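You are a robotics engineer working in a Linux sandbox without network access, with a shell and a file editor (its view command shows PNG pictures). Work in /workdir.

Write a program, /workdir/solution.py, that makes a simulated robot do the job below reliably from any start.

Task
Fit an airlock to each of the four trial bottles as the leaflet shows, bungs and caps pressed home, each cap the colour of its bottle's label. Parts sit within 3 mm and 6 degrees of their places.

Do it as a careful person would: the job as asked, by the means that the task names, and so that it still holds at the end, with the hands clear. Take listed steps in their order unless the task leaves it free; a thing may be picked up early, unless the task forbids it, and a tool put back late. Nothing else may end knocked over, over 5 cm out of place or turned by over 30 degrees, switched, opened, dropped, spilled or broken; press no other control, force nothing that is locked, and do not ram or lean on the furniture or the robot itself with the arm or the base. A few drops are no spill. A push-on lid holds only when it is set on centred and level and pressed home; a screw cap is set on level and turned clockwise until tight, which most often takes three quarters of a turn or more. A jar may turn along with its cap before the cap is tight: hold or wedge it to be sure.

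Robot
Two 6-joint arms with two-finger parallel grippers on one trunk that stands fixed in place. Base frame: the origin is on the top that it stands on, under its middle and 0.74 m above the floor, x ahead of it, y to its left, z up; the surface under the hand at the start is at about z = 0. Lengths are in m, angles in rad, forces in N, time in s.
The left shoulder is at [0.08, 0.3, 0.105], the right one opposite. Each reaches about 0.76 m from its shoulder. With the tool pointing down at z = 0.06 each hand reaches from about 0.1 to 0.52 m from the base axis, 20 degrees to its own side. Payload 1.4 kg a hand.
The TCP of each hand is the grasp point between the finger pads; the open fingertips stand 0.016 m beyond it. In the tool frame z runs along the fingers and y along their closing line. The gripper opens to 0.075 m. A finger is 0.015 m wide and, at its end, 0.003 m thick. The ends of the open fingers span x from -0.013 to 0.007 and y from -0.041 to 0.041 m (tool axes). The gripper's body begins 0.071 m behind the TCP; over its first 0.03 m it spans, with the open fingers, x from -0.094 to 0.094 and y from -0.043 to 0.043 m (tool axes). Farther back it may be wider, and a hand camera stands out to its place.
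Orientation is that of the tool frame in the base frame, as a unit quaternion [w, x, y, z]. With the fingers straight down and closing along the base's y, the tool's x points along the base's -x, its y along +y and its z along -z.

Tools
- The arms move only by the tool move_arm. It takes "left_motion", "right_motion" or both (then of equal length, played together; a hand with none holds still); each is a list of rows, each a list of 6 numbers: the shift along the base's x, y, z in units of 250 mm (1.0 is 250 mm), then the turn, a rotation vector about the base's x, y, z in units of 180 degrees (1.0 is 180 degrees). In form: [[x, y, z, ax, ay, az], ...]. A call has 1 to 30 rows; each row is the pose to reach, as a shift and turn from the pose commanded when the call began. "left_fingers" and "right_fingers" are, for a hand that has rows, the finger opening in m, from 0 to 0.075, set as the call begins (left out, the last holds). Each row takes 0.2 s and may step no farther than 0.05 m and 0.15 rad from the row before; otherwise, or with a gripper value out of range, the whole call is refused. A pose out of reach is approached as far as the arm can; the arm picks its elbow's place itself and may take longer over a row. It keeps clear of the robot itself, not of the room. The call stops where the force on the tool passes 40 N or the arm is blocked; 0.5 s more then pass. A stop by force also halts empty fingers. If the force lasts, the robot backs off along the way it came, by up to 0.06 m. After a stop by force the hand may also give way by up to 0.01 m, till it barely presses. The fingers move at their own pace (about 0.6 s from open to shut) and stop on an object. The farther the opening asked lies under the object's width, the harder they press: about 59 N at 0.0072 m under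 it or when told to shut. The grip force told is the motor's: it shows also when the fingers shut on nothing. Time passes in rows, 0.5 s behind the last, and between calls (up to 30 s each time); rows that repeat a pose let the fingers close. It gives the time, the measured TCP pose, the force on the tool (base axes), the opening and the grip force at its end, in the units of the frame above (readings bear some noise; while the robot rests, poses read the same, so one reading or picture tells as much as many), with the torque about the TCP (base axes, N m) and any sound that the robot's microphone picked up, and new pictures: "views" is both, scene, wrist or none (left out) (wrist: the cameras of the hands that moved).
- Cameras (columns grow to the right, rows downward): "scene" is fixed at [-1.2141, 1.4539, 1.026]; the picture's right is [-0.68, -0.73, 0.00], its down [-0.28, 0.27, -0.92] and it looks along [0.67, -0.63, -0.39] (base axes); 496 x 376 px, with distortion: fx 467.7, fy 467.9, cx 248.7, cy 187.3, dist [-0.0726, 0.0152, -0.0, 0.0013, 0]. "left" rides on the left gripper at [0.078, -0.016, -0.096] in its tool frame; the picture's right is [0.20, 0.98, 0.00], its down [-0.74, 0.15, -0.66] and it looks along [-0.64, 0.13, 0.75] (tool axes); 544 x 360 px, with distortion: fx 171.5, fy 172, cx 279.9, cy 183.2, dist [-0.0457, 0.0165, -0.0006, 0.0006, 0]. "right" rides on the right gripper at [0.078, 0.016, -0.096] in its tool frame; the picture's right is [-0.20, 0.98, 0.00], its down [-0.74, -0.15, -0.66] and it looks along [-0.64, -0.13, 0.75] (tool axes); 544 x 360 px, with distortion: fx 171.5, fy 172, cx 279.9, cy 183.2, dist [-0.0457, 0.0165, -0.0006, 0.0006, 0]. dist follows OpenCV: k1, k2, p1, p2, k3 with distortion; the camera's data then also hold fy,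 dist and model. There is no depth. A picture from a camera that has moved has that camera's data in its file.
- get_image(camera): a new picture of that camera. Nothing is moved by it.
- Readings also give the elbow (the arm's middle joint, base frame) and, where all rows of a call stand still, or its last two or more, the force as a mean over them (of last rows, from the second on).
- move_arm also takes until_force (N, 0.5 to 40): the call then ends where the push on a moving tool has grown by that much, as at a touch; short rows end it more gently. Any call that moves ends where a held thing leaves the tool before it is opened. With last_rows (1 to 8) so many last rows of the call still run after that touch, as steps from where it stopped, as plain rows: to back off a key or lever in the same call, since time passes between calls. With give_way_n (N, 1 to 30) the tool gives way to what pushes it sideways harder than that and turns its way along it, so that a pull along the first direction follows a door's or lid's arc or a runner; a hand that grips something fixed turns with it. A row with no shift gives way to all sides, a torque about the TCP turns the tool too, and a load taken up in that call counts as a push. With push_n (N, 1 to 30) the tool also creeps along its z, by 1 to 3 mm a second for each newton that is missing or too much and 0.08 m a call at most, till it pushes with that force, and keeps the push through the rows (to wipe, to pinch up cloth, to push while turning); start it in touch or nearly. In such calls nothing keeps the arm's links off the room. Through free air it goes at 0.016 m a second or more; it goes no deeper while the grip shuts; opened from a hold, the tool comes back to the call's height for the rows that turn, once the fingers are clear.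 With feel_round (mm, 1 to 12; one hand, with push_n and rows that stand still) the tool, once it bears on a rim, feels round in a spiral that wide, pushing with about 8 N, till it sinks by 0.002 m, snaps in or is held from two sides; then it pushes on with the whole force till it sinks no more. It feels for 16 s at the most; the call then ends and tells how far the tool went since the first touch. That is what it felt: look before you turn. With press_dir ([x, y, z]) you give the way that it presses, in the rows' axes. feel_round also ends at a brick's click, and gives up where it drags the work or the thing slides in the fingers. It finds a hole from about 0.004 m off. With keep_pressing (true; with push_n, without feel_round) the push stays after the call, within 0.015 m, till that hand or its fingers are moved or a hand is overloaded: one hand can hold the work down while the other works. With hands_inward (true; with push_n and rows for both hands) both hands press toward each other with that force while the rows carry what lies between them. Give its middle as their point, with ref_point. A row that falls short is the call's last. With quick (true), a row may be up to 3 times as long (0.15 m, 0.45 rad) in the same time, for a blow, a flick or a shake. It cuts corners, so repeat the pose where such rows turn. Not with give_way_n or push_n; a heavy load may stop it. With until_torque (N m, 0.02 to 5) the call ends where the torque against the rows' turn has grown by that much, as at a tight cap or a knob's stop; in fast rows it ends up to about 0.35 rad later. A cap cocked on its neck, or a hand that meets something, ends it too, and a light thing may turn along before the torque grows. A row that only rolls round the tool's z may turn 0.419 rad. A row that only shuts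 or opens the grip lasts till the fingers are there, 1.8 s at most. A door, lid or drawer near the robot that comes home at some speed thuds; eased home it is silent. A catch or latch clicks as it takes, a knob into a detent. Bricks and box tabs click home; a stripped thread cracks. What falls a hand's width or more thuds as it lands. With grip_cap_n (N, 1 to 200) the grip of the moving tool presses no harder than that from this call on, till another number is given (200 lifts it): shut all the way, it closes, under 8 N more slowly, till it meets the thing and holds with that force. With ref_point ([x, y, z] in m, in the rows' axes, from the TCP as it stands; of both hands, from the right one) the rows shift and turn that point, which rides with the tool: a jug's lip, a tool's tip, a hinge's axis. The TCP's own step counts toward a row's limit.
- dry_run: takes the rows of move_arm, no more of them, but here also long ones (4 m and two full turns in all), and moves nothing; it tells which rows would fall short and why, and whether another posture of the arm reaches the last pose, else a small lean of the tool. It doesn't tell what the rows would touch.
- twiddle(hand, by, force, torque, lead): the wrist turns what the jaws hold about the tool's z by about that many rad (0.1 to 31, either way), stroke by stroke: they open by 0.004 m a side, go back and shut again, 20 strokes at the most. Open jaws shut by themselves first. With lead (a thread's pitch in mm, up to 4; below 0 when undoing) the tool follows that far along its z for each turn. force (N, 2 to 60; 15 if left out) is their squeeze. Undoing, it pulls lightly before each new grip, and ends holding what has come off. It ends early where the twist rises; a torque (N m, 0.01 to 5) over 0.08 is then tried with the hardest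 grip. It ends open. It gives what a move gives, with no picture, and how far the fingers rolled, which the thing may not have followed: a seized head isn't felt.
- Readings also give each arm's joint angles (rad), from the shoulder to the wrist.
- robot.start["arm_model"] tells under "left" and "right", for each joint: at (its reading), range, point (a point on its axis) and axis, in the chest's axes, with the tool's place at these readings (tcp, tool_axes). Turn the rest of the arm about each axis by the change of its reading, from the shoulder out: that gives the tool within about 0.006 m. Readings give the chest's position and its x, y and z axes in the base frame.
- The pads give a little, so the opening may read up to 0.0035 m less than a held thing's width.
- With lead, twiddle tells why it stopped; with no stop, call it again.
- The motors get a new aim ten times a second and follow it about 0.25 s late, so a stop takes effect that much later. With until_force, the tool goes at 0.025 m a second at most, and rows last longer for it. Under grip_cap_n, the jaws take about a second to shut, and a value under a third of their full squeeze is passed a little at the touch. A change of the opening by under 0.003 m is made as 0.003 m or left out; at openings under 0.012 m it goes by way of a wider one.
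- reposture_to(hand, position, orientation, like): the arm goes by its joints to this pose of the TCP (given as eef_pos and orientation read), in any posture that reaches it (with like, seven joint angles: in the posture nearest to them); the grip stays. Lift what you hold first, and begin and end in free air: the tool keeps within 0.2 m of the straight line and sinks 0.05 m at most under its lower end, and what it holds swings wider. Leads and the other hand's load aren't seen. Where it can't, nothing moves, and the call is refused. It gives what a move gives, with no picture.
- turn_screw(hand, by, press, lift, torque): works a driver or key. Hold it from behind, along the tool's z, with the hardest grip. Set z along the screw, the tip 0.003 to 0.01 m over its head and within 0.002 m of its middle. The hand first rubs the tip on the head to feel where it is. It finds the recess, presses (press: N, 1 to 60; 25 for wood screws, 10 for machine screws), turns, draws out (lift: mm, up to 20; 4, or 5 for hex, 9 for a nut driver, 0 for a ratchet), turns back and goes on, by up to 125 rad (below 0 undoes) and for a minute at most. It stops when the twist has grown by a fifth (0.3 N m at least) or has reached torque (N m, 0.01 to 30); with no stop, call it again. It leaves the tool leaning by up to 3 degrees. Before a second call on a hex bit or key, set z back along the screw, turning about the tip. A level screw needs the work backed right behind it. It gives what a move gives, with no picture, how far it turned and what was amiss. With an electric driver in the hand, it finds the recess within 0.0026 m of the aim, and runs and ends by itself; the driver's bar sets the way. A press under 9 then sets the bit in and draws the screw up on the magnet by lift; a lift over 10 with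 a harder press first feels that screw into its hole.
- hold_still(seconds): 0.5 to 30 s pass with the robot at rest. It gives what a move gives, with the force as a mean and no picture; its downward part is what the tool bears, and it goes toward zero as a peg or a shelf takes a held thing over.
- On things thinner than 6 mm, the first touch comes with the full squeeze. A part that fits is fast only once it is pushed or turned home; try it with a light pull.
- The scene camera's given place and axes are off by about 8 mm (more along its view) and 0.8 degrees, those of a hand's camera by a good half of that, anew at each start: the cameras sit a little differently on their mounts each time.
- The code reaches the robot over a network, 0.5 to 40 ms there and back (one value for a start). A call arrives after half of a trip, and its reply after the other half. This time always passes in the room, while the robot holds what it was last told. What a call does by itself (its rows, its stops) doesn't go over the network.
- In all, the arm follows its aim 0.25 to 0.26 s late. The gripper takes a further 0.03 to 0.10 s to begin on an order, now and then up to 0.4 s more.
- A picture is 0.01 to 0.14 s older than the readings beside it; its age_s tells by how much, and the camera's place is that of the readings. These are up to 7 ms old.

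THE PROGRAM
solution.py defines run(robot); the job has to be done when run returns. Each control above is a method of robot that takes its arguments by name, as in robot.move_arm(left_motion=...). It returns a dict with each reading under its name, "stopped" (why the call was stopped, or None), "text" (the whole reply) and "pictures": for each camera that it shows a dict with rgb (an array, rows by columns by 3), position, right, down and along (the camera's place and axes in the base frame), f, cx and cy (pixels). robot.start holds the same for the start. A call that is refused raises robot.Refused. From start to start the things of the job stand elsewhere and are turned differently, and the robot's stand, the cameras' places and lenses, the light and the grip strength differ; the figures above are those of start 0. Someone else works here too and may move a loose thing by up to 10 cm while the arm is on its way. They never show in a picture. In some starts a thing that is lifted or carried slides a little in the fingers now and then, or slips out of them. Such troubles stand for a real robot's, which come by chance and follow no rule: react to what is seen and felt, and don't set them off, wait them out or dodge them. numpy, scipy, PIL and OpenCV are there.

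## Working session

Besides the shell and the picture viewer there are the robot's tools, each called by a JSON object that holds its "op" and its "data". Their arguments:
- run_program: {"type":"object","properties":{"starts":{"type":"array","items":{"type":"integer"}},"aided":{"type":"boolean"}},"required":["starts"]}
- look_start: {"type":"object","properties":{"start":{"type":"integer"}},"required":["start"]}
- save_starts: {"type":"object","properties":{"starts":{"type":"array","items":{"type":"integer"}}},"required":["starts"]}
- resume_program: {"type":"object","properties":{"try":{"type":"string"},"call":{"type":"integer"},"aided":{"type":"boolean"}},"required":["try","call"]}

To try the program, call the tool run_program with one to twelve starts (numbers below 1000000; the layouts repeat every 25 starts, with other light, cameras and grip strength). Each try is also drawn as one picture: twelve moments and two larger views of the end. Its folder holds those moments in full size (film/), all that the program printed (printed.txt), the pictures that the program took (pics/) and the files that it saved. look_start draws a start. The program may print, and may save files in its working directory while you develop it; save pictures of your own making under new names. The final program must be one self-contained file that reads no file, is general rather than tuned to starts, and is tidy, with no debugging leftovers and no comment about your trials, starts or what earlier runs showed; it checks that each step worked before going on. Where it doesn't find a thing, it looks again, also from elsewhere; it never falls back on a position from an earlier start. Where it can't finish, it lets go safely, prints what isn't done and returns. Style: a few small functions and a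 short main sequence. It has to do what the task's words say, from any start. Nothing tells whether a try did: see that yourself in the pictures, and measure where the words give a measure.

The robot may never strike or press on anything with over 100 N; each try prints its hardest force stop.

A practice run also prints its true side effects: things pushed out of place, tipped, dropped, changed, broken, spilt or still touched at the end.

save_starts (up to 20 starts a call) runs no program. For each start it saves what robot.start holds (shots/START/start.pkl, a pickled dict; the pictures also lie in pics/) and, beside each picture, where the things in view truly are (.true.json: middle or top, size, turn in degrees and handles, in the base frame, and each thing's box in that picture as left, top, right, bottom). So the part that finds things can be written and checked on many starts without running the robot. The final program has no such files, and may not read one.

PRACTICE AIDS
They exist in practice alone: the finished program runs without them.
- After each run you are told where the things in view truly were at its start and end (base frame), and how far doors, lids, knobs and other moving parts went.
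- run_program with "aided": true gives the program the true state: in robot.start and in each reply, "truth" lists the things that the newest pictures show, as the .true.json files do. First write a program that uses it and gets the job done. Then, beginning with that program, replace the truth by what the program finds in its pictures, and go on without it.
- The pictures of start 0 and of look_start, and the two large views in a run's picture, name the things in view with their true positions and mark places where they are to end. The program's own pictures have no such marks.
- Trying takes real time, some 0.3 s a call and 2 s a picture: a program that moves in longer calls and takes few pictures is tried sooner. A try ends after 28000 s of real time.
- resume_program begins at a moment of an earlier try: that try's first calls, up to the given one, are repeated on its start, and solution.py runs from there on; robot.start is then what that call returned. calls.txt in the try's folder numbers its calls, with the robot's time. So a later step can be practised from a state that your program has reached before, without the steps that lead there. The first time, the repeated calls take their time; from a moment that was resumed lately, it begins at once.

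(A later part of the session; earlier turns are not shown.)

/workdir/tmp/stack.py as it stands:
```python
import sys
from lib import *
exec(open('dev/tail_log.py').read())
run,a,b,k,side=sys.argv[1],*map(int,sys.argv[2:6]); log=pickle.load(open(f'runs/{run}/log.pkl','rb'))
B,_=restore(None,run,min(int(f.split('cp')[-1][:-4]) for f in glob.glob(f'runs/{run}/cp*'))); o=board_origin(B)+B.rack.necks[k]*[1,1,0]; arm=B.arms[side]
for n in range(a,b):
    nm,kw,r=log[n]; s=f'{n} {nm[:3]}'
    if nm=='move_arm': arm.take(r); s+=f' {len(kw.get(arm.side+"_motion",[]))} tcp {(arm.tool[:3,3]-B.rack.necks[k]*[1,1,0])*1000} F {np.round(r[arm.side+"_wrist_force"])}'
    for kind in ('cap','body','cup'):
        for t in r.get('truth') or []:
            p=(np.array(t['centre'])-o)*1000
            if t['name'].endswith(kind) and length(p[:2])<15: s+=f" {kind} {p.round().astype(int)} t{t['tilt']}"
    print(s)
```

View /workdir/tmp/m.png

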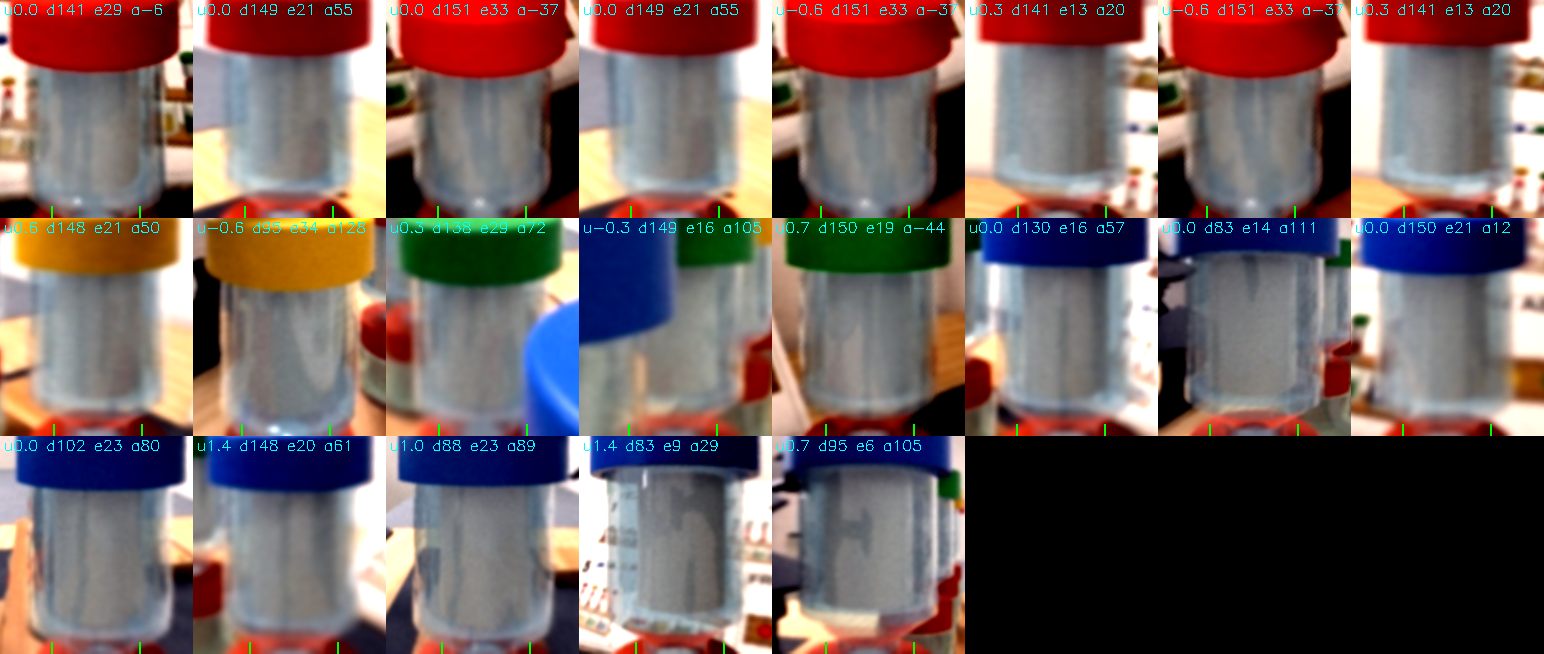

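```bash
cd /workdir && export PYTHONPATH=dev:$PYTHONPATH && ulimit -v 3000000; grep "FIT red\|FIT yellow\|FIT green" runs/037_start314/trace.txt runs/038_start301/trace.txt runs/036_start121/trace.txt | cut -c1-50; a=$(grep "FIT red" runs/037_start314/trace.txt | cut -d' ' -f1 | tr -d c); python3 tmp/stack.py 037_start314 $((a-11)) $((a+1)) 0 1 | cut -c1-150; awk '/FIT green/,/FIT yellow/' runs/038_start301/trace.txt | grep "slide\|press\|plan" | cut -c1-120
```

```text
runs/037_start314/trace.txt:c613 t1199 FIT green T
runs/037_start314/trace.txt:c654 t1265 FIT yellow 
runs/037_start314/trace.txt:c694 t1340 FIT red Tru
runs/038_start301/trace.txt:c544 t1044 FIT green T
runs/038_start301/trace.txt:c586 t1131 FIT yellow 
runs/038_start301/trace.txt:c620 t1197 FIT red Tru
runs/036_start121/trace.txt:c599 t1191 FIT green T
runs/036_start121/trace.txt:c625 t1242 FIT yellow 
runs/036_start121/trace.txt:c650 t1293 FIT red Tru
683 mov 5 tcp [ -1.9  -5.  248.3] F [1. 2. 1.] cap [ -2  -3 238] t5 body [  0   0 181] t0 cup [  0   0 197] t0
684 mov 5 tcp [ -2.   -5.2 249.4] F [-0.  1.  0.] cap [ -2  -3 239] t5 body [  0   0 181] t0 cup [  0   0 197] t0
685 mov 5 tcp [ -2.   -4.8 254.8] F [1. 1. 1.] cap [ -2  -3 245] t6 body [  0   0 181] t0 cup [  0   0 197] t0
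686 mov 5 tcp [ -1.7  -5.  247.9] F [-0.  2.  1.] cap [ -2  -3 238] t5 body [  0   0 181] t0 cup [  0   0 197] t0
687 mov 9 tcp [ -1.2  -4.3 236.3] F [ 0. -1.  1.] cap [ -2  -2 226] t6 body [ -1  -1 181] t2 cup [ -1  -2 197] t2
688 mov 2 tcp [ -1.3  -4.2 236.2] F [1. 1. 2.] cap [ -2  -2 226] t6 body [ -1  -1 181] t2 cup [ -1  -2 197] t2
689 mov 9 tcp [ -3.4  -6.3 230.2] F [ 1.  1. 11.] cap [ -2  -3 225] t4 body [ -1  -1 181] t2 cup [ -3  -4 197] t2
690 mov 6 tcp [ -3.2  -6.  227.5] F [-0.  0. 16.] cap [ -2  -2 224] t2 body [ -1  -1 181] t2 cup [ -3  -4 197] t2
691 mov 13 tcp [ -1.9  -3.5 233.8] F [ 1. -0. -0.] cap [ -2  -2 224] t2 body [ -1  -1 181] t2 cup [ -3  -4 197] t2
692 mov 2 tcp [ -1.8  -3.5 233.8] F [-0.  1. -0.] cap [  0   0 224] t0 body [  0   0 181] t0 cup [ -2  -3 197] t0
693 mov 3 tcp [ -2.1  -5.2 250.2] F [-2. -1. -1.] cap [  0   0 224] t0 body [  0   0 181] t0 cup [ -2  -3 197] t0
694 mov 3 tcp [ -2.9  -7.8 258.8] F [1. 3. 1.] cap [  0   0 224] t0 body [  0   0 181] t0 cup [ -2  -3 197] t0
c544 t1044 plan left yellow [-158.8 -135.6   16.5] tilt 0 pitch 35 merit 0.95 goal
c568 t1098   slide False [ 1.1 -0.7 11.6]/4
c580 t1122   slide True [-0.1  0.5  2. ]/-0 [-0.   0.1  0.9]/1
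c583 t1127   press True snap 10:224/11 15:221/16 0:224/-0
```

```bash
cd /workdir && ls && diff -r src src_v12 | head -150; cat dev/build.sh; wc -l src_v12/*
```

```text
__pycache__
cache
dev
final_v10.py
final_v11.py
final_v9.py
pics
runs
shots
sides
sides2
solution.py
src
src_v1
src_v10
src_v11
src_v12
src_v2
src_v3
src_v4
src_v5pre
src_v6
src_v7
src_v8
src_v9
start0
surv
surveys
tmp
diff -r src/i_bench.py src_v12/i_bench.py
115,116c115,116
<     def viewpoint(self, arm, place, axis, distance, subject, earlier, slant):
<         """A merit and joint angles for a clear view of a place: with about this slant, about along the axis,
---
>     def viewpoint(self, arm, place, axis, distance, subject, earlier):
>         """A merit and joint angles for a clear view of a place: slanting down, about along the axis,
128c128
<                  * ramp(np.abs(unit(sight) @ axis), 0.1, 0.75) * ramp(np.abs(unit(sight)[:, 2] - slant), slant, slant / 4)
---
>                  * ramp(np.abs(unit(sight) @ axis), 0.1, 0.75) * ramp(np.abs(unit(sight)[:, 2] - 0.6), 0.6, 0.15)
142c142
<     def look_at(self, place, axis, distance, subject=None, earlier=(), slant=0.6):
---
>     def look_at(self, place, axis, distance, subject=None, earlier=()):
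144,146c144,145
<         empty = [arm for arm in self.nearer_first(place) if not arm.load]
<         for arm, avoided in itertools.product(empty, (earlier, earlier, ())):
<             merit, joints = self.viewpoint(arm, place, axis, distance, subject, avoided, slant)
---
>         for arm, avoided in itertools.product(self.nearer_first(place), (earlier, earlier, ())):
>             merit, joints = (0, None) if arm.load else self.viewpoint(arm, place, axis, distance, subject, avoided)
diff -r src/k_checks.py src_v12/k_checks.py
37,38c37,38
< def astride(bench, top, way):
<     """The arm and tool pose that best put a fingertip on each side of an airlock's top, closing along a given way."""
---
> def astride(bench, body, way):
>     """The arm and tool pose that best put a fingertip on each side of a body's rim, closing along a given way."""
42,44c42,44
<     tools = shifted(tools, top.place + (top.kind.half_length - 0.004) * UP - lowest)
<     scene = Scene(bench.things(*bench.fitted_at(top.place).values()))
<     merits = np.array([comfort(arm, tools, top.kind.radius, scene) for arm in bench.arms]) * (tools[:, :3, 1] @ way) ** 8
---
>     tools = shifted(tools, body.place + (BODY.half_length - 0.004) * UP - lowest)
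>     scene = Scene(bench.things(*bench.fitted_at(body.place).values()))
>     merits = np.array([comfort(arm, tools, BODY.radius, scene) * (tools[:, :3, 1] @ way) ** 8 for arm in bench.arms])
46c46
<         raise Trouble("neither hand can get at the airlock")
---
>         raise Trouble("neither hand can get at the body")
51,53c51,53
< def flick(bench, top, offset):
<     """Tip an airlock by its top part, within its play, toward the cup's side. As it springs back, the cup slides in."""
<     arm, tool = astride(bench, top, unit(offset))
---
> def flick(bench, body, offset):
>     """Tip a body, within its play, toward its cup's side and let it spring back, so that the cup slides inward."""
>     arm, tool = astride(bench, body, unit(offset))
55c55
<     arm.set_fingers(2 * (top.kind.radius + ROOM))
---
>     arm.set_fingers(2 * (BODY.radius + ROOM))
#!/bin/bash
# usage: build.sh [dev tail files]
cd /workdir; python3 - "$@" <<'P'
import glob,sys
s='\n\n'.join(open(f).read() for f in sorted(glob.glob('src/*_*.py')))
for f in sys.argv[1:]: s+=open(f).read()
open('solution.py','w').write(s); compile(s,'solution.py','exec')
P
  136 src_v12/a_geometry.py
  132 src_v12/b_shapes.py
  241 src_v12/c_vision.py
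  262 src_v12/d_parts.py
  230 src_v12/e_arms.py
   62 src_v12/f_routes.py
   56 src_v12/g_survey.py
  110 src_v12/h_grasps.py
  150 src_v12/i_bench.py
  253 src_v12/j_skills.py
   72 src_v12/k_checks.py
   95 src_v12/l_main.py
 1799 total
```

```bash
cd /workdir; cat dev/trace.py
```

```text
# ---- dev tracing (not part of the final program)
import traceback
def wrap(name,after=None,before=None,owner=None):
    f=getattr(owner,name) if owner else globals()[name]
    def g(*a,**k):
        if before: before(*a,**k)
        r=f(*a,**k)
        if after: after(r,*a,**k)
        return r
    setattr(owner,name,g) if owner else globals().__setitem__(name,g)
LOG=[]; G={}
def note(*a):
    r=G['robot']; LOG.append(f"c{r.n} t{r.last['time']:.0f} "+' '.join(map(str,a)))
def tn(part): return true_near(G['bench'],part) or ''
wrap('__init__',lambda r,b,robot:G.update(bench=b),owner=Bench)
wrap('__init__',lambda r,t,what,*a:note('TROUBLE',what),owner=Trouble)
wrap('plan',lambda m,b,parts,goal:note('plan',m.arm.side,m.part.colour,m.part.place*1000,f'tilt {np.degrees(np.arccos(m.part.axis[2].clip(-1,1))):.0f} pitch {np.degrees(np.arctan2(-m.grasp[2,0],-m.grasp[2,2])):.0f} merit {m.merit:.2f}','goal' if m.goal is goal else f'DETOUR {m.goal[:3,3]*1000}'))
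wrap('refine',lambda r,*a,**k:G.update(score=r))
wrap('look_closely',lambda r,b,p,v:note('  close',r,f"{G['score']:.2f}",tn(p)),lambda b,p,v:G.update(old=p.pose))
wrap('turn_closed_end_up',lambda r,p,*a:note('  end',f'{r:.2f}',p.place*1000,p.axis))
wrap('grab',lambda r,a,*_:note('  grab',f'w {a.opening*1000:.1f} g {gripf(a):.0f}'),owner=Arm)
wrap('viewpoint',lambda r,b,a,place,axis,d,sj,e,sl:note('  view',a.side,f'{r[0]:.2f}',(a.model.camera(r[1])[:3,3]-place)*1000,f'dq {length(r[1]-a.joints):.1f}') if not a.load else 0,owner=Bench)
wrap('fit_grip',lambda r,*a:G.setdefault('fs',[]).append(r[0]))
def _fih(r,b,a,v):
    note('  hand',len(v),'%.2f/%.2f'%tuple(G['fs'][-2:]),(step_between(G['grip'],a.grip)*SC)[[0,1,2,4]],tn(a.load))
    G.setdefault('hands',[]).append(dict(n=G['robot'].n,kind=a.load.kind.name,colour=a.load.colour,tool=a.tool,old=G['grip'],new=a.grip,side=a.side,opening=a.opening,mount=a.model.mount,fitted=[(p.kind.name,p.pose) for p in b.fitted],cams=[a.side,a.other.side,a.other.side],views=[(x.pose,x.joints,x.table_colour) for x in v],truth=G['robot'].truth,origin=board_origin(b)))
wrap('find_in_hand',_fih,lambda b,a,v:G.update(grip=a.grip))
wrap('glide',lambda r,a,*_,**k:G.setdefault('gl',[]).append(a.load and (a.held()[0].place,force(a)[2])),owner=Arm)
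wrap('slide_in',lambda r,a,goal:note('  slide',r,*[f'{(p-goal[:3,3])*1000}/{f:.0f}' for p,f in G['gl'][:None if r else -1]]),lambda *a:G.update(gl=[]))
def _home(r,a,tool,point=None,tolerance=0):
    if tolerance==.0004:
        g=tool@a.grip; note('  home',(a.held()[0].place-g[:3,3])*1000,g[:3,3]*1000,tn(a.load))
        if INSIDE:
            v=[a.other.look(),a.look()][::-1]; b=G['bench']
            G.setdefault('inside',[]).append(dict(n=G['robot'].n,kind='cup',colour='cup',tool=a.tool,old=a.grip,new=a.grip,goal=g,side=a.side,opening=a.opening,mount=a.model.mount,fitted=[(p.kind.name,p.pose) for p in b.fitted],cams=[a.side,a.other.side],views=[(x.pose,x.joints,x.table_colour) for x in v],truth=G['robot'].truth,origin=board_origin(b)))
wrap('settle',_home,owner=Arm)
wrap('drop_in',lambda r,a,g:note('  drop',r,tn(a.load)))
INSIDE=False
wrap('lock_on',lambda r,v,m,s:note('  LOCK',step_between(G['vp'],v.pose)*SC) if v.pose is not G['vp'] else 0,lambda v,m,s:G.update(vp=v.pose))
wrap('match',lambda r,*a:G.update(match=r[0]))
wrap('confirm',lambda r,b,p:note('  confirm',f"{G['match']:.2f}"))
wrap('examine',lambda r,b,p,v:note('  EXAMINE',p.colour,f"{G['score']:.2f}",p.axis,tn(p)))
def _tc(b,body):
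    o=board_origin(b)
    for t in G['robot'].truth:
        c=np.array(t['centre'])-o-body.place*[1,1,0]
        if t['name'].endswith('cup') and length(c[:2])<.012: return c*1000
wrap('cup_in_mouth',lambda r,v,m:note('  mouth',r[0][:2]*1000,f'{r[1]:.2f}'))
wrap('cup_offset',lambda r,b,body:note('  OFFSET',None if r is None else r[:2]*1000,'true',_tc(b,body)))
wrap('astride',lambda r,b,body,way:note('  FLICK',r[0].side,f'{abs(r[1][:3,1]@way):.2f}'))
wrap('grip_anew',lambda r,*a:note('  REGRIP'))
wrap('press',lambda r,a,j,p,f:G.setdefault('pr',[]).append(f"{f:.0f}:{a.held()[0].place[2]*1000:.0f}/{force(a)[2]:.0f}"),owner=Arm)
wrap('press_home',lambda r,a,g:note('  press',r,a.heard,*G.pop('pr',[])))
wrap('find_missing',lambda r,b,v:note('  missing',len(v),[c for k,c in b.missing()]),owner=Bench)
def _fit(r,b,kind,colour,neck):
    note('FIT',colour,r)
    if CHECKPOINTS: checkpoint(b,G['labels'])
wrap('fit',_fit)
def _sv(r,b):
    G['labels']=r; note('labels',r,'rack',(step_between(RACK_BERTH,b.rack.pose)*SC)[[0,1,5]])
    if CHECKPOINTS: checkpoint(b,r)
wrap('survey',_sv,owner=Bench)
CHECKPOINTS=True; RESUME=None; _print=print; print=lambda *a:0
_run=run
def run(robot):
    G['robot']=robot=Logged(robot); t0=time.process_time()
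    try:
        if RESUME:
            bench,labels=restore(robot,*RESUME); G.update(bench=bench,labels=labels); _fit0=fit; done=[len(bench.fitted)]
            def fit1(*a):
                done[0]-=1; return done[0]>=0 or _fit0(*a)
            bench.survey=lambda:labels
            globals().update(Bench=lambda r:bench,fit=fit1)
        _run(robot)
    except Exception: note(traceback.format_exc()[-900:]); _print(LOG[-1][-300:])
    finally:
        open('trace.txt','w').write('\n'.join(LOG)); pickle.dump(G.get('hands'),open('hands.pkl','wb')); pickle.dump(G.get('inside'),open('inside.pkl','wb')); robot.save()
        _print(f"calls {robot.n} time {robot.last['time']:.0f} cpu {time.process_time()-t0:.0f} fitted {len(G['bench'].fitted)}")
```

```bash
cd /workdir && cp -r src src_sideview && cp src_v12/* src/ && sed -i 's/lambda r,b,a,place,axis,d,sj,e,sl:/lambda r,b,a,place,axis,d,sj,e:/' dev/trace.py && dev/build.sh && cat src/k_checks.py src/l_main.py src/j_skills.py
```

```text
# ---------------------------------------------------------------------------- checking what is fitted

FLICK_PITCHES = np.radians([-40, -30, 30, 40, 50, 60, 70, 80])
FLICK_GAIN = 0.0005     # how far a cup slides with each flick of its body


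def confirm(bench, part):
    """Look whether a fitted part stands at its place, from elsewhere too if need be."""
    views = []
    for axis in np.eye(3)[[2, 1, 0, 2]]:
        for view in bench.look_at(part.place, axis, 0.18, part, views):
            views.append(view)
            lock_on(view, BOARD + bench.rack.marks, Scene(bench.things()))
            if match(part, part.pose[None], [view], [1])[0] > 0.18:
                return
    bench.fitted.remove(part)
    raise Trouble(f"the {part.kind.name} has not stayed in its place", part.place)


def cup_offset(bench, body):
    """How far off the axis a cup stands in a fitted body; None if no cup shows in it."""
    mouth, views, best, clearest = body.place + BODY.half_length * UP, [], None, 0.42
    marks = [bench.fitted_at(mouth)[BUNG], body]
    bench.park(bench.nearer_first(mouth)[1])
    for _ in range(4):
        for view in bench.look_at(mouth - CUP_DEPTH * UP, UP, 0.13, body, views):
            views.append(view)
            view = aligned(view, marks, Scene(bench.things()), (3, 2, 2), mouth, np.repeat([0.002, 0.003], 3))
            offset, clarity = cup_in_mouth(view, mouth)
            if clarity > clearest:
                best, clearest = offset, clarity
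        if clearest > 0.6:
            break
    return best


def astride(bench, body, way):
    """The arm and tool pose that best put a fingertip on each side of a body's rim, closing along a given way."""
    tools = frame(np.zeros(3), hand_rotation(YAWS, FLICK_PITCHES[:, None])).reshape(-1, 4, 4)
    tips = carry(tools, FINGERTIP)
    lowest = tips[np.arange(len(tips)), tips[..., 2].argmin(1)]
    tools = shifted(tools, body.place + (BODY.half_length - 0.004) * UP - lowest)
    scene = Scene(bench.things(*bench.fitted_at(body.place).values()))
    merits = np.array([comfort(arm, tools, BODY.radius, scene) * (tools[:, :3, 1] @ way) ** 8 for arm in bench.arms])
    if not merits.any():
        raise Trouble("neither hand can get at the body")
    side, best = np.unravel_index(merits.argmax(), merits.shape)
    return bench.arms[side], tools[best]


def flick(bench, body, offset):
    """Tip a body, within its play, toward its cup's side and let it spring back, so that the cup slides inward."""
    arm, tool = astride(bench, body, unit(offset))
    way = tool[:3, 1] * np.sign(tool[:3, 1] @ offset)
    arm.set_fingers(2 * (BODY.radius + ROOM))
    bench.go(arm, arm.model.joints(shifted(tool, 0.03 * UP)))
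    for _ in range(min(round(length(offset) / FLICK_GAIN) - 1, 4)):
        arm.settle(shifted(tool, 0.008 * UP), tolerance=0.002)
        arm.settle(tool, tolerance=0.001)
        for _ in range(2):
            arm.glide(shifted(tool, (ROOM + 0.0035) * way), pace=0.004)
        arm.move([shifted(arm.aim, 0.015 * UP)] * 2)
    bench.back_off(arm)


def centre_cup(bench, body):
    """Measure the cup in a body and flick it toward the middle until it stands near enough."""
    for _ in range(5):
        offset = cup_offset(bench, body)
        if offset is None or length(offset) < 0.001:
            return
        flick(bench, body, offset)
# ---------------------------------------------------------------------------- the job


def in_seat(part, necks):
    beside, above = length((part.place - necks)[:, :2]).min(), part.place[2] - NECK_HEIGHT - part.kind.seat
    return beside < 0.01 and -0.02 < above < part.kind.entry - 0.005


def empty_hands(bench):
    """Get both hands clear and empty; what sticks in its seat stays there. Returns a part that has slipped out."""
    lost = None
    for arm in bench.arms:
        if arm.load and not arm.holds():
            lost = arm.held()[0]
            arm.set_fingers(2 * (arm.radius + ROOM))
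            arm.load = None
        bench.back_off(arm)
        if arm.load and in_seat(arm.held()[0], bench.rack.necks):
            let_go(bench, arm, arm.load.pose, bench.fitted)
    for arm in bench.arms:
        if arm.load:
            bench.park(arm.other)
            set_down(bench, arm, spare_poses(bench, arm.held()[0]))
    return lost


def recover(bench, near):
    """Empty the hands and find all parts again. A cup that slipped out over a body may have fallen into place."""
    lost = empty_hands(bench)
    if lost:
        near, stack = lost.place, bench.fitted_at(lost.place)
        if lost.kind is CUP and list(stack) == [BUNG, BODY] and cup_offset(bench, stack[BODY]) is not None:
            lost.pose = shifted(stack[BUNG].pose, CUP.seat * UP)
            bench.fitted.append(lost)
    bench.search(near * [1, 1, 0] + 0.045 * UP)


def fetch(bench, colour, goal):
    """Fit a part of this colour at the goal, or else make one move toward that."""
    parts = [part for part in bench.loose if part.colour == colour]
    if not parts:
        raise Trouble("the next part is nowhere in sight")
    move = plan(bench, parts, goal)
    if take(bench, move):
        if move.goal is goal:
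            insert(bench, move.arm, goal)
        else:
            set_down(bench, move.arm, move.goal)


def fit(bench, kind, colour, neck):
    """Fit one part at a neck and check it, trying again after any trouble. Returns whether it is there."""
    goal, near = frame(neck + kind.seat * UP), None
    for arm in bench.arms:
        arm.shunned.clear()
    for _ in range(18):
        if sum(arm.knocks for arm in bench.arms) > 4:
            break
        try:
            if near is not None:
                recover(bench, near)
            stack, near = bench.fitted_at(neck), None
            if kind not in stack:
                fetch(bench, colour, goal)
                continue
            if kind is BODY:
                confirm(bench, stack[BODY])
            if kind is CUP:
                centre_cup(bench, stack[BODY])
            break
        except Trouble as trouble:
            print(trouble)
            near = trouble.place
    return kind in bench.fitted_at(neck)


def clear_off(bench):
    """Put down whatever is still held and take both hands away."""
    for arm in bench.arms * 3:
        with suppress(Trouble):
            empty_hands(bench)
            bench.park(arm)


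def run(robot):
    bench = Bench(robot)
    labels, undone = bench.survey(), {}
    bench.search(BLOCK.place + 0.05 * UP)
    for kind in (BUNG, BODY, CUP, CAP):
        for neck, label in reversed(list(zip(bench.rack.necks, labels))):
            if label not in undone and not fit(bench, kind, label if kind is CAP else kind.name, neck):
                undone[label] = kind.name
    clear_off(bench)
    for label, name in undone.items():
        print(f"Not done: the {label} bottle's airlock, from its {name} on.")
# ---------------------------------------------------------------------------- taking and putting down

SLIDE = np.array([0.004, 0.0012, 0.004, 0.07, 0.025, 0.07])     # how a part may lie off in the fingers
SWIVEL = SLIDE * [1, 1, 1, 1, 6, 1]                             # and how, once it has swivelled
FLEX = 0.0003                                                   # how far the links give, in m per N
HOPS = np.vstack([np.zeros(3), turn(np.radians([120, 300, 60, 240, 180, 0])[:, None] * UP)[:, 0]])
JIGGLE = np.array([[0.005 * np.cos(0.8 * i) * (i < 10), 0.005 * np.sin(0.8 * i) * (i < 10), -0.002 * min(i, 4)]
                   for i in range(12)])


def without_spin(old, new):
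    """The new pose of a round part, turned about its axis to lie nearest to the old one."""
    angle = np.arccos(np.clip(old[:3, 2] @ new[:3, 2], -1, 1))
    about = unit(np.cross(old[:3, 2], new[:3, 2]) + 1e-7 * old[:3, 0])
    return nudged(old, np.r_[new[:3, 3] - old[:3, 3], angle * about])


def poses_near(pose):
    return nudged(pose, RANDOM.normal(0, 1, (16, 49, 6)) * [[[0.005, 0.005, 0, t, t, 0.15]] for t in [0, 0.2] * 8])


def examine(bench, part, views):
    """Find out afresh how a loose part lies, adding views from other sides until that is clear."""
    old, scene = part.pose, Scene(bench.things(part))
    poses = np.concatenate([poses_near(old), rough_poses(part.kind, part.kind.bulk(old))])
    for _ in range(4):
        views = views + bench.look_at(part.place, part.axis if part.kind is CUP else UP, 0.15, part, views)
        if len(views) < 2:
            continue
        if refine(part, poses, views, scene, tether=5) < 0.27 * bench.strictness:
            bench.loose.remove(part)
            bench.not_there.append(Thing(part.shape, old))
            raise Trouble(f"the {part.kind.name} is not where it was seen", old[:3, 3])
        if part.kind is not CUP or turn_closed_end_up(part, views, scene) > 0.6:
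            break
    part.pose, part.sure = without_spin(old, part.pose), True


def look_closely(bench, part, view):
    """Measure a loose part anew. Returns whether it lies just where it was thought to."""
    old, others = part.pose, bench.things(part)
    rival = refine(copy(part), rough_poses(part.kind, part.kind.bulk(old)), [view], Scene(others), tether=10)
    if refine(part, poses_near(old), [view], Scene(others), tether=10) > max(0.4, rival - 0.025):
        snap_to_edges(part, view, others)
        part.pose = without_spin(old, part.pose)
    else:
        part.pose = old
        examine(bench, part, [view])
    return length(part.place - old[:3, 3]) < 0.006 and part.axis @ old[:3, 2] > 0.985


def take(bench, move):
    """Pick the part up. Returns False, with nothing touched, if a close look calls for a new plan."""
    arm, part = move.arm, move.part
    if not part.sure:
        examine(bench, part, [])
        return False
    above = arm.model.joints(shifted(part.pose @ move.grasp, LIFT * UP))
    arm.set_fingers(2 * (move.radius + ROOM))
    bench.go(arm, above)
    if not look_closely(bench, part, bench.look(arm)):
        return False
    tool = part.pose @ move.grasp
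    if length(arm.joints - above) > 0.15:
        bench.go(arm, above)
    arm.glide(shifted(tool, 0.004 * UP))
    if arm.tool[2, 3] > tool[2, 3] + 0.012:
        bench.loose.remove(part)
        raise arm.held_up(arm.joints, "the fingers came down on something")
    arm.settle(tool, tolerance=0.001)
    bench.loose.remove(part)
    arm.grab(part, move.radius)
    if not arm.holds():
        raise Trouble(f"the fingers did not get the {part.kind.name}")
    arm.glide(shifted(arm.tool, LIFT * UP))
    return True


def easiest(bench, arm, goals, force=0, rises=(0,)):
    """Of these goals for the held part, turned any way about its axis and raised if need be, the easiest to reach."""
    goals = (goals[..., None, :, :] @ frame(np.zeros(3), turn(YAWS[:, None] * UP))).reshape(-1, 4, 4)
    for raised in (shifted(goals, rise * UP) for rise in rises):
        ease = comfort(arm, raised @ inverse(arm.grip), arm.radius, Scene(bench.things()), force)
        if ease.any():
            return raised[ease.argmax()]
    raise Trouble(f"the {arm.load.kind.name} lies badly in the fingers")


def let_go(bench, arm, pose, parts):
    arm.set_fingers(2 * (arm.radius + ROOM))
    arm.load.pose = pose
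    parts.append(arm.load)
    arm.load = None
    arm.glide(shifted(arm.tool, 0.015 * UP))
    bench.back_off(arm)


def set_down(bench, arm, goals):
    goal = easiest(bench, arm, goals, rises=(0, 0.004, 0.01, 0.025))
    bench.go(arm, arm.tool_joints(shifted(goal, LIFT * UP)))
    arm.glide(goal @ inverse(arm.grip), pace=0.008)
    arm.load.sure = arm.load.kind in (CUP, CAP)
    let_go(bench, arm, goal, bench.loose)


# ---------------------------------------------------------------------------- fitting


def rough_grip(arm, tool, views, slide):
    """The grip that fits the views best, should the part have slid or swivelled between the fingers."""
    slides = np.mgrid[-2:2.1:0.33, 0:1, -2:2.1:0.33, 0:1, -3:3.1:0.3, 0:1].reshape(6, -1).T
    grips = nudged(arm.grip, slides * slide)
    scores = edge_match(arm.load, tool @ grips, views)
    return grips[np.argmax(scores - 0.025 * length(slides))]


def fit_grip(bench, arm, tool, views, slide):
    """Fit the grip to the views, together with how far each camera strays from where it is thought to be.

    Returns how well it fits, the grip, and the tool's true pose.
    """
    part, axes, pick = arm.load, np.kron(np.eye(2), tool[:3, :3]), np.eye(len(views) + 1)
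    part.pose, views = tool @ rough_grip(arm, tool, views, slide), [copy(view) for view in views]
    poses, pivot, state = np.array([each.pose for each in [part] + views]), frame(part.place), np.zeros((len(pick), 6))
    trust = block_diag(axes @ np.diag(slide ** -2) @ axes.T, *[np.diag(STRAY ** -2)] * len(views))
    for reach in (6, 4, 3, 2, 2):
        scene, weight, pull = Scene(bench.things() + [part]), trust, -trust @ state.ravel()
        for view, own in zip(views, pick[1:]):
            for things, mix in ((bench.landmarks(), -own), ([part], pick[0] + pick[1] - own)):
                more = softened(*edge_evidence(view, things, scene, reach, pivot[:3, 3]), PLAY / 2)
                weight, pull = weight + np.kron(np.outer(mix, mix), more[0]), pull + np.kron(mix, more[1])
        state += np.linalg.solve(weight, pull).reshape(-1, 6)
        slid, *strays = nudged(pivot, state) @ inverse(pivot)
        for each, pose in zip([part] + views, ([strays[0] @ slid] + strays) @ poses):
            each.pose = pose
    grip = without_spin(arm.grip, inverse(tool) @ slid @ poses[0])
    return sum(share_on_edges(view, [part], scene) for view in views), grip, strays[0] @ tool


def find_in_hand(bench, arm, views):
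    """Measure the grip in the holding hand's view and others. A swivel is believed only where they show it clearly.

    Returns how well the part fits the views, and the motion from where the hand is thought to be to where it is.
    """
    views[0].pose, scene = arm.tool @ arm.model.mount, Scene(bench.things() + arm.held())
    for view in views:
        lock_on(view, bench.landmarks(), scene)
    tool = views[0].pose @ inverse(arm.model.mount)
    for view in views[1:]:
        arm.blank_out(view, tool)
    plain, swivelled = (fit_grip(bench, arm, tool, views, slide) for slide in (SLIDE, SWIVEL))
    score, arm.grip, tool = swivelled if swivelled[0] > plain[0] + 0.15 else plain
    return score / len(views), tool @ inverse(arm.tool)


def over_rim(arm, goal):
    """The goal; for a cup, which falls the last of its way, at the height where the fingertips just clear the body."""
    tips = carry(goal @ inverse(arm.grip), FINGERTIP)[:, 2].min()
    return shifted(goal, (MOUTH_HEIGHT + 0.0028 - tips) * UP) if arm.load.kind is CUP else goal


def line_up(bench, arm, goal):
    """Hold the part over the goal and look at it with both hands. Returns the goal as this arm has to aim for it."""
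    kind, from_aside = arm.load.kind, []
    for attempt in range(5):
        goal, tip, axis = easiest(bench, arm, over_rim(arm, goal), kind.push), arm.tip(), arm.grip[:3, 2]
        bench.go(arm, arm.tool_joints(shifted(goal, (kind.entry + 0.018) * UP)))
        arm.settle(shifted(goal @ inverse(arm.grip), (kind.entry + 0.009) * UP), tip, tolerance=0.002)
        from_aside = bench.look_at(carry(arm.tool, tip[None])[0], arm.tool[:3, 1], 0.15, earlier=from_aside)
        if not from_aside and attempt < 2:
            arm.shunned.append(arm.joints)
            continue
        score, stray = find_in_hand(bench, arm, [bench.look(arm)] + from_aside)
        if score > 0.3 * bench.strictness and length(arm.tip() - tip) < 0.006 and arm.grip[:3, 2] @ axis > 0.995:
            return inverse(stray) @ over_rim(arm, goal)
    raise Trouble(f"the {kind.name} does not lie in the fingers as it should")


def slide_in(arm, goal):
    """Lower the part to the goal, jiggling a bung or body that sticks. If it stands on a rim, lift it and say so."""
    kind, tool = arm.load.kind, goal @ inverse(arm.grip)
    arm.settle(shifted(tool, (kind.entry + 0.004) * UP), arm.tip())
    clear = shifted(arm.aim, 0.008 * UP)
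    first = shifted(arm.tool, (tool[2, 3] + max(kind.entry - 0.014, 0.001) - arm.tool[2, 3]) * UP)
    for aim, allowed in ((first, kind.entry - 0.006), (shifted(tool, 0.001 * UP), kind.slack)):
        arm.glide(aim, pace=0.0025 if kind is CAP else 0.006)
        if kind in (BUNG, BODY) and arm.held()[0].place[2] > goal[2, 3] + allowed:
            arm.move(shifted(arm.aim, JIGGLE))
        if arm.held()[0].place[2] > goal[2, 3] + allowed:
            arm.move_by(step_between(arm.aim, clear), pace=0.006)
            return False
    return True


def press_home(arm, goal):
    """Press ever harder until the part snaps in, or a body is down, then let the arm unbend.

    Returns whether it is home.
    """
    start, point, kind = arm.aim, arm.held()[0].place, arm.load.kind
    for force in np.arange(10, 1.4 * kind.push, 5):
        able = "snap" in arm.heard or arm.press(joints_for(start), point, force)
        height = arm.held()[0].place[2] + FLEX * force
        home = "snap" in arm.heard or kind is BODY and height < goal[2, 3] + 0.003
        if home or not able:
            break
    arm.press(joints_for(shifted(start, min(height - point[2], 0) * UP)), point, 0)
    return home


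def grip_anew(arm, goal):
    """Let a part settle in its seat and take a fresh hold of it, with the fingertips well above the seat's rim."""
    part, arm.load = arm.load, None
    arm.set_fingers(2 * arm.radius + ROOM)
    part.pose = goal
    rise = goal[2, 3] + part.kind.grips[0, 0] + 0.001 - carry(arm.tool, FINGERTIP)[:, 2].min()
    arm.settle(shifted(arm.tool, rise * UP), tolerance=0.001)
    arm.grab(part, arm.radius)


def drop_in(arm, goal):
    """Centre a cup and let it fall. Returns whether it has gone down, so that the fingers now close on nothing."""
    arm.settle(goal @ inverse(arm.grip), arm.tip(), tolerance=0.0004)
    cup, arm.load = arm.held()[0], None
    arm.set_fingers(2 * arm.radius + 0.003)
    arm.glide(shifted(arm.tool, 0.006 * UP))
    arm.grab(cup, arm.radius)
    return not arm.holds()


def bring_home(arm, goal):
    """Drop a cup in; press the other parts, with a fresh hold if need be. Returns whether it worked."""
    if arm.load.kind is CUP:
        return drop_in(arm, goal)
    if press_home(arm, goal):
        return True
    grip_anew(arm, goal)
    return press_home(arm, goal)


def insert(bench, arm, goal):
    """Fit the held part. A cup that does not go down, or a cap that does not even go in, must be upside down."""
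    kind, went_in = arm.load.kind, False
    for hops in (HOPS[:1], HOPS, 1.5 * HOPS):
        aim, arm.heard = line_up(bench, arm, goal), ""
        if any(slide_in(arm, shifted(aim, kind.hop * hop)) for hop in hops):
            if bring_home(arm, aim):
                return let_go(bench, arm, goal, bench.fitted)
            bench.back_off(arm)
            went_in = True
    if kind is CUP or kind is CAP and not went_in:
        arm.grip = arm.grip @ frame(np.zeros(3), turn([np.pi, 0, 0]))
    raise Trouble(f"the {kind.name} does not go home")
```

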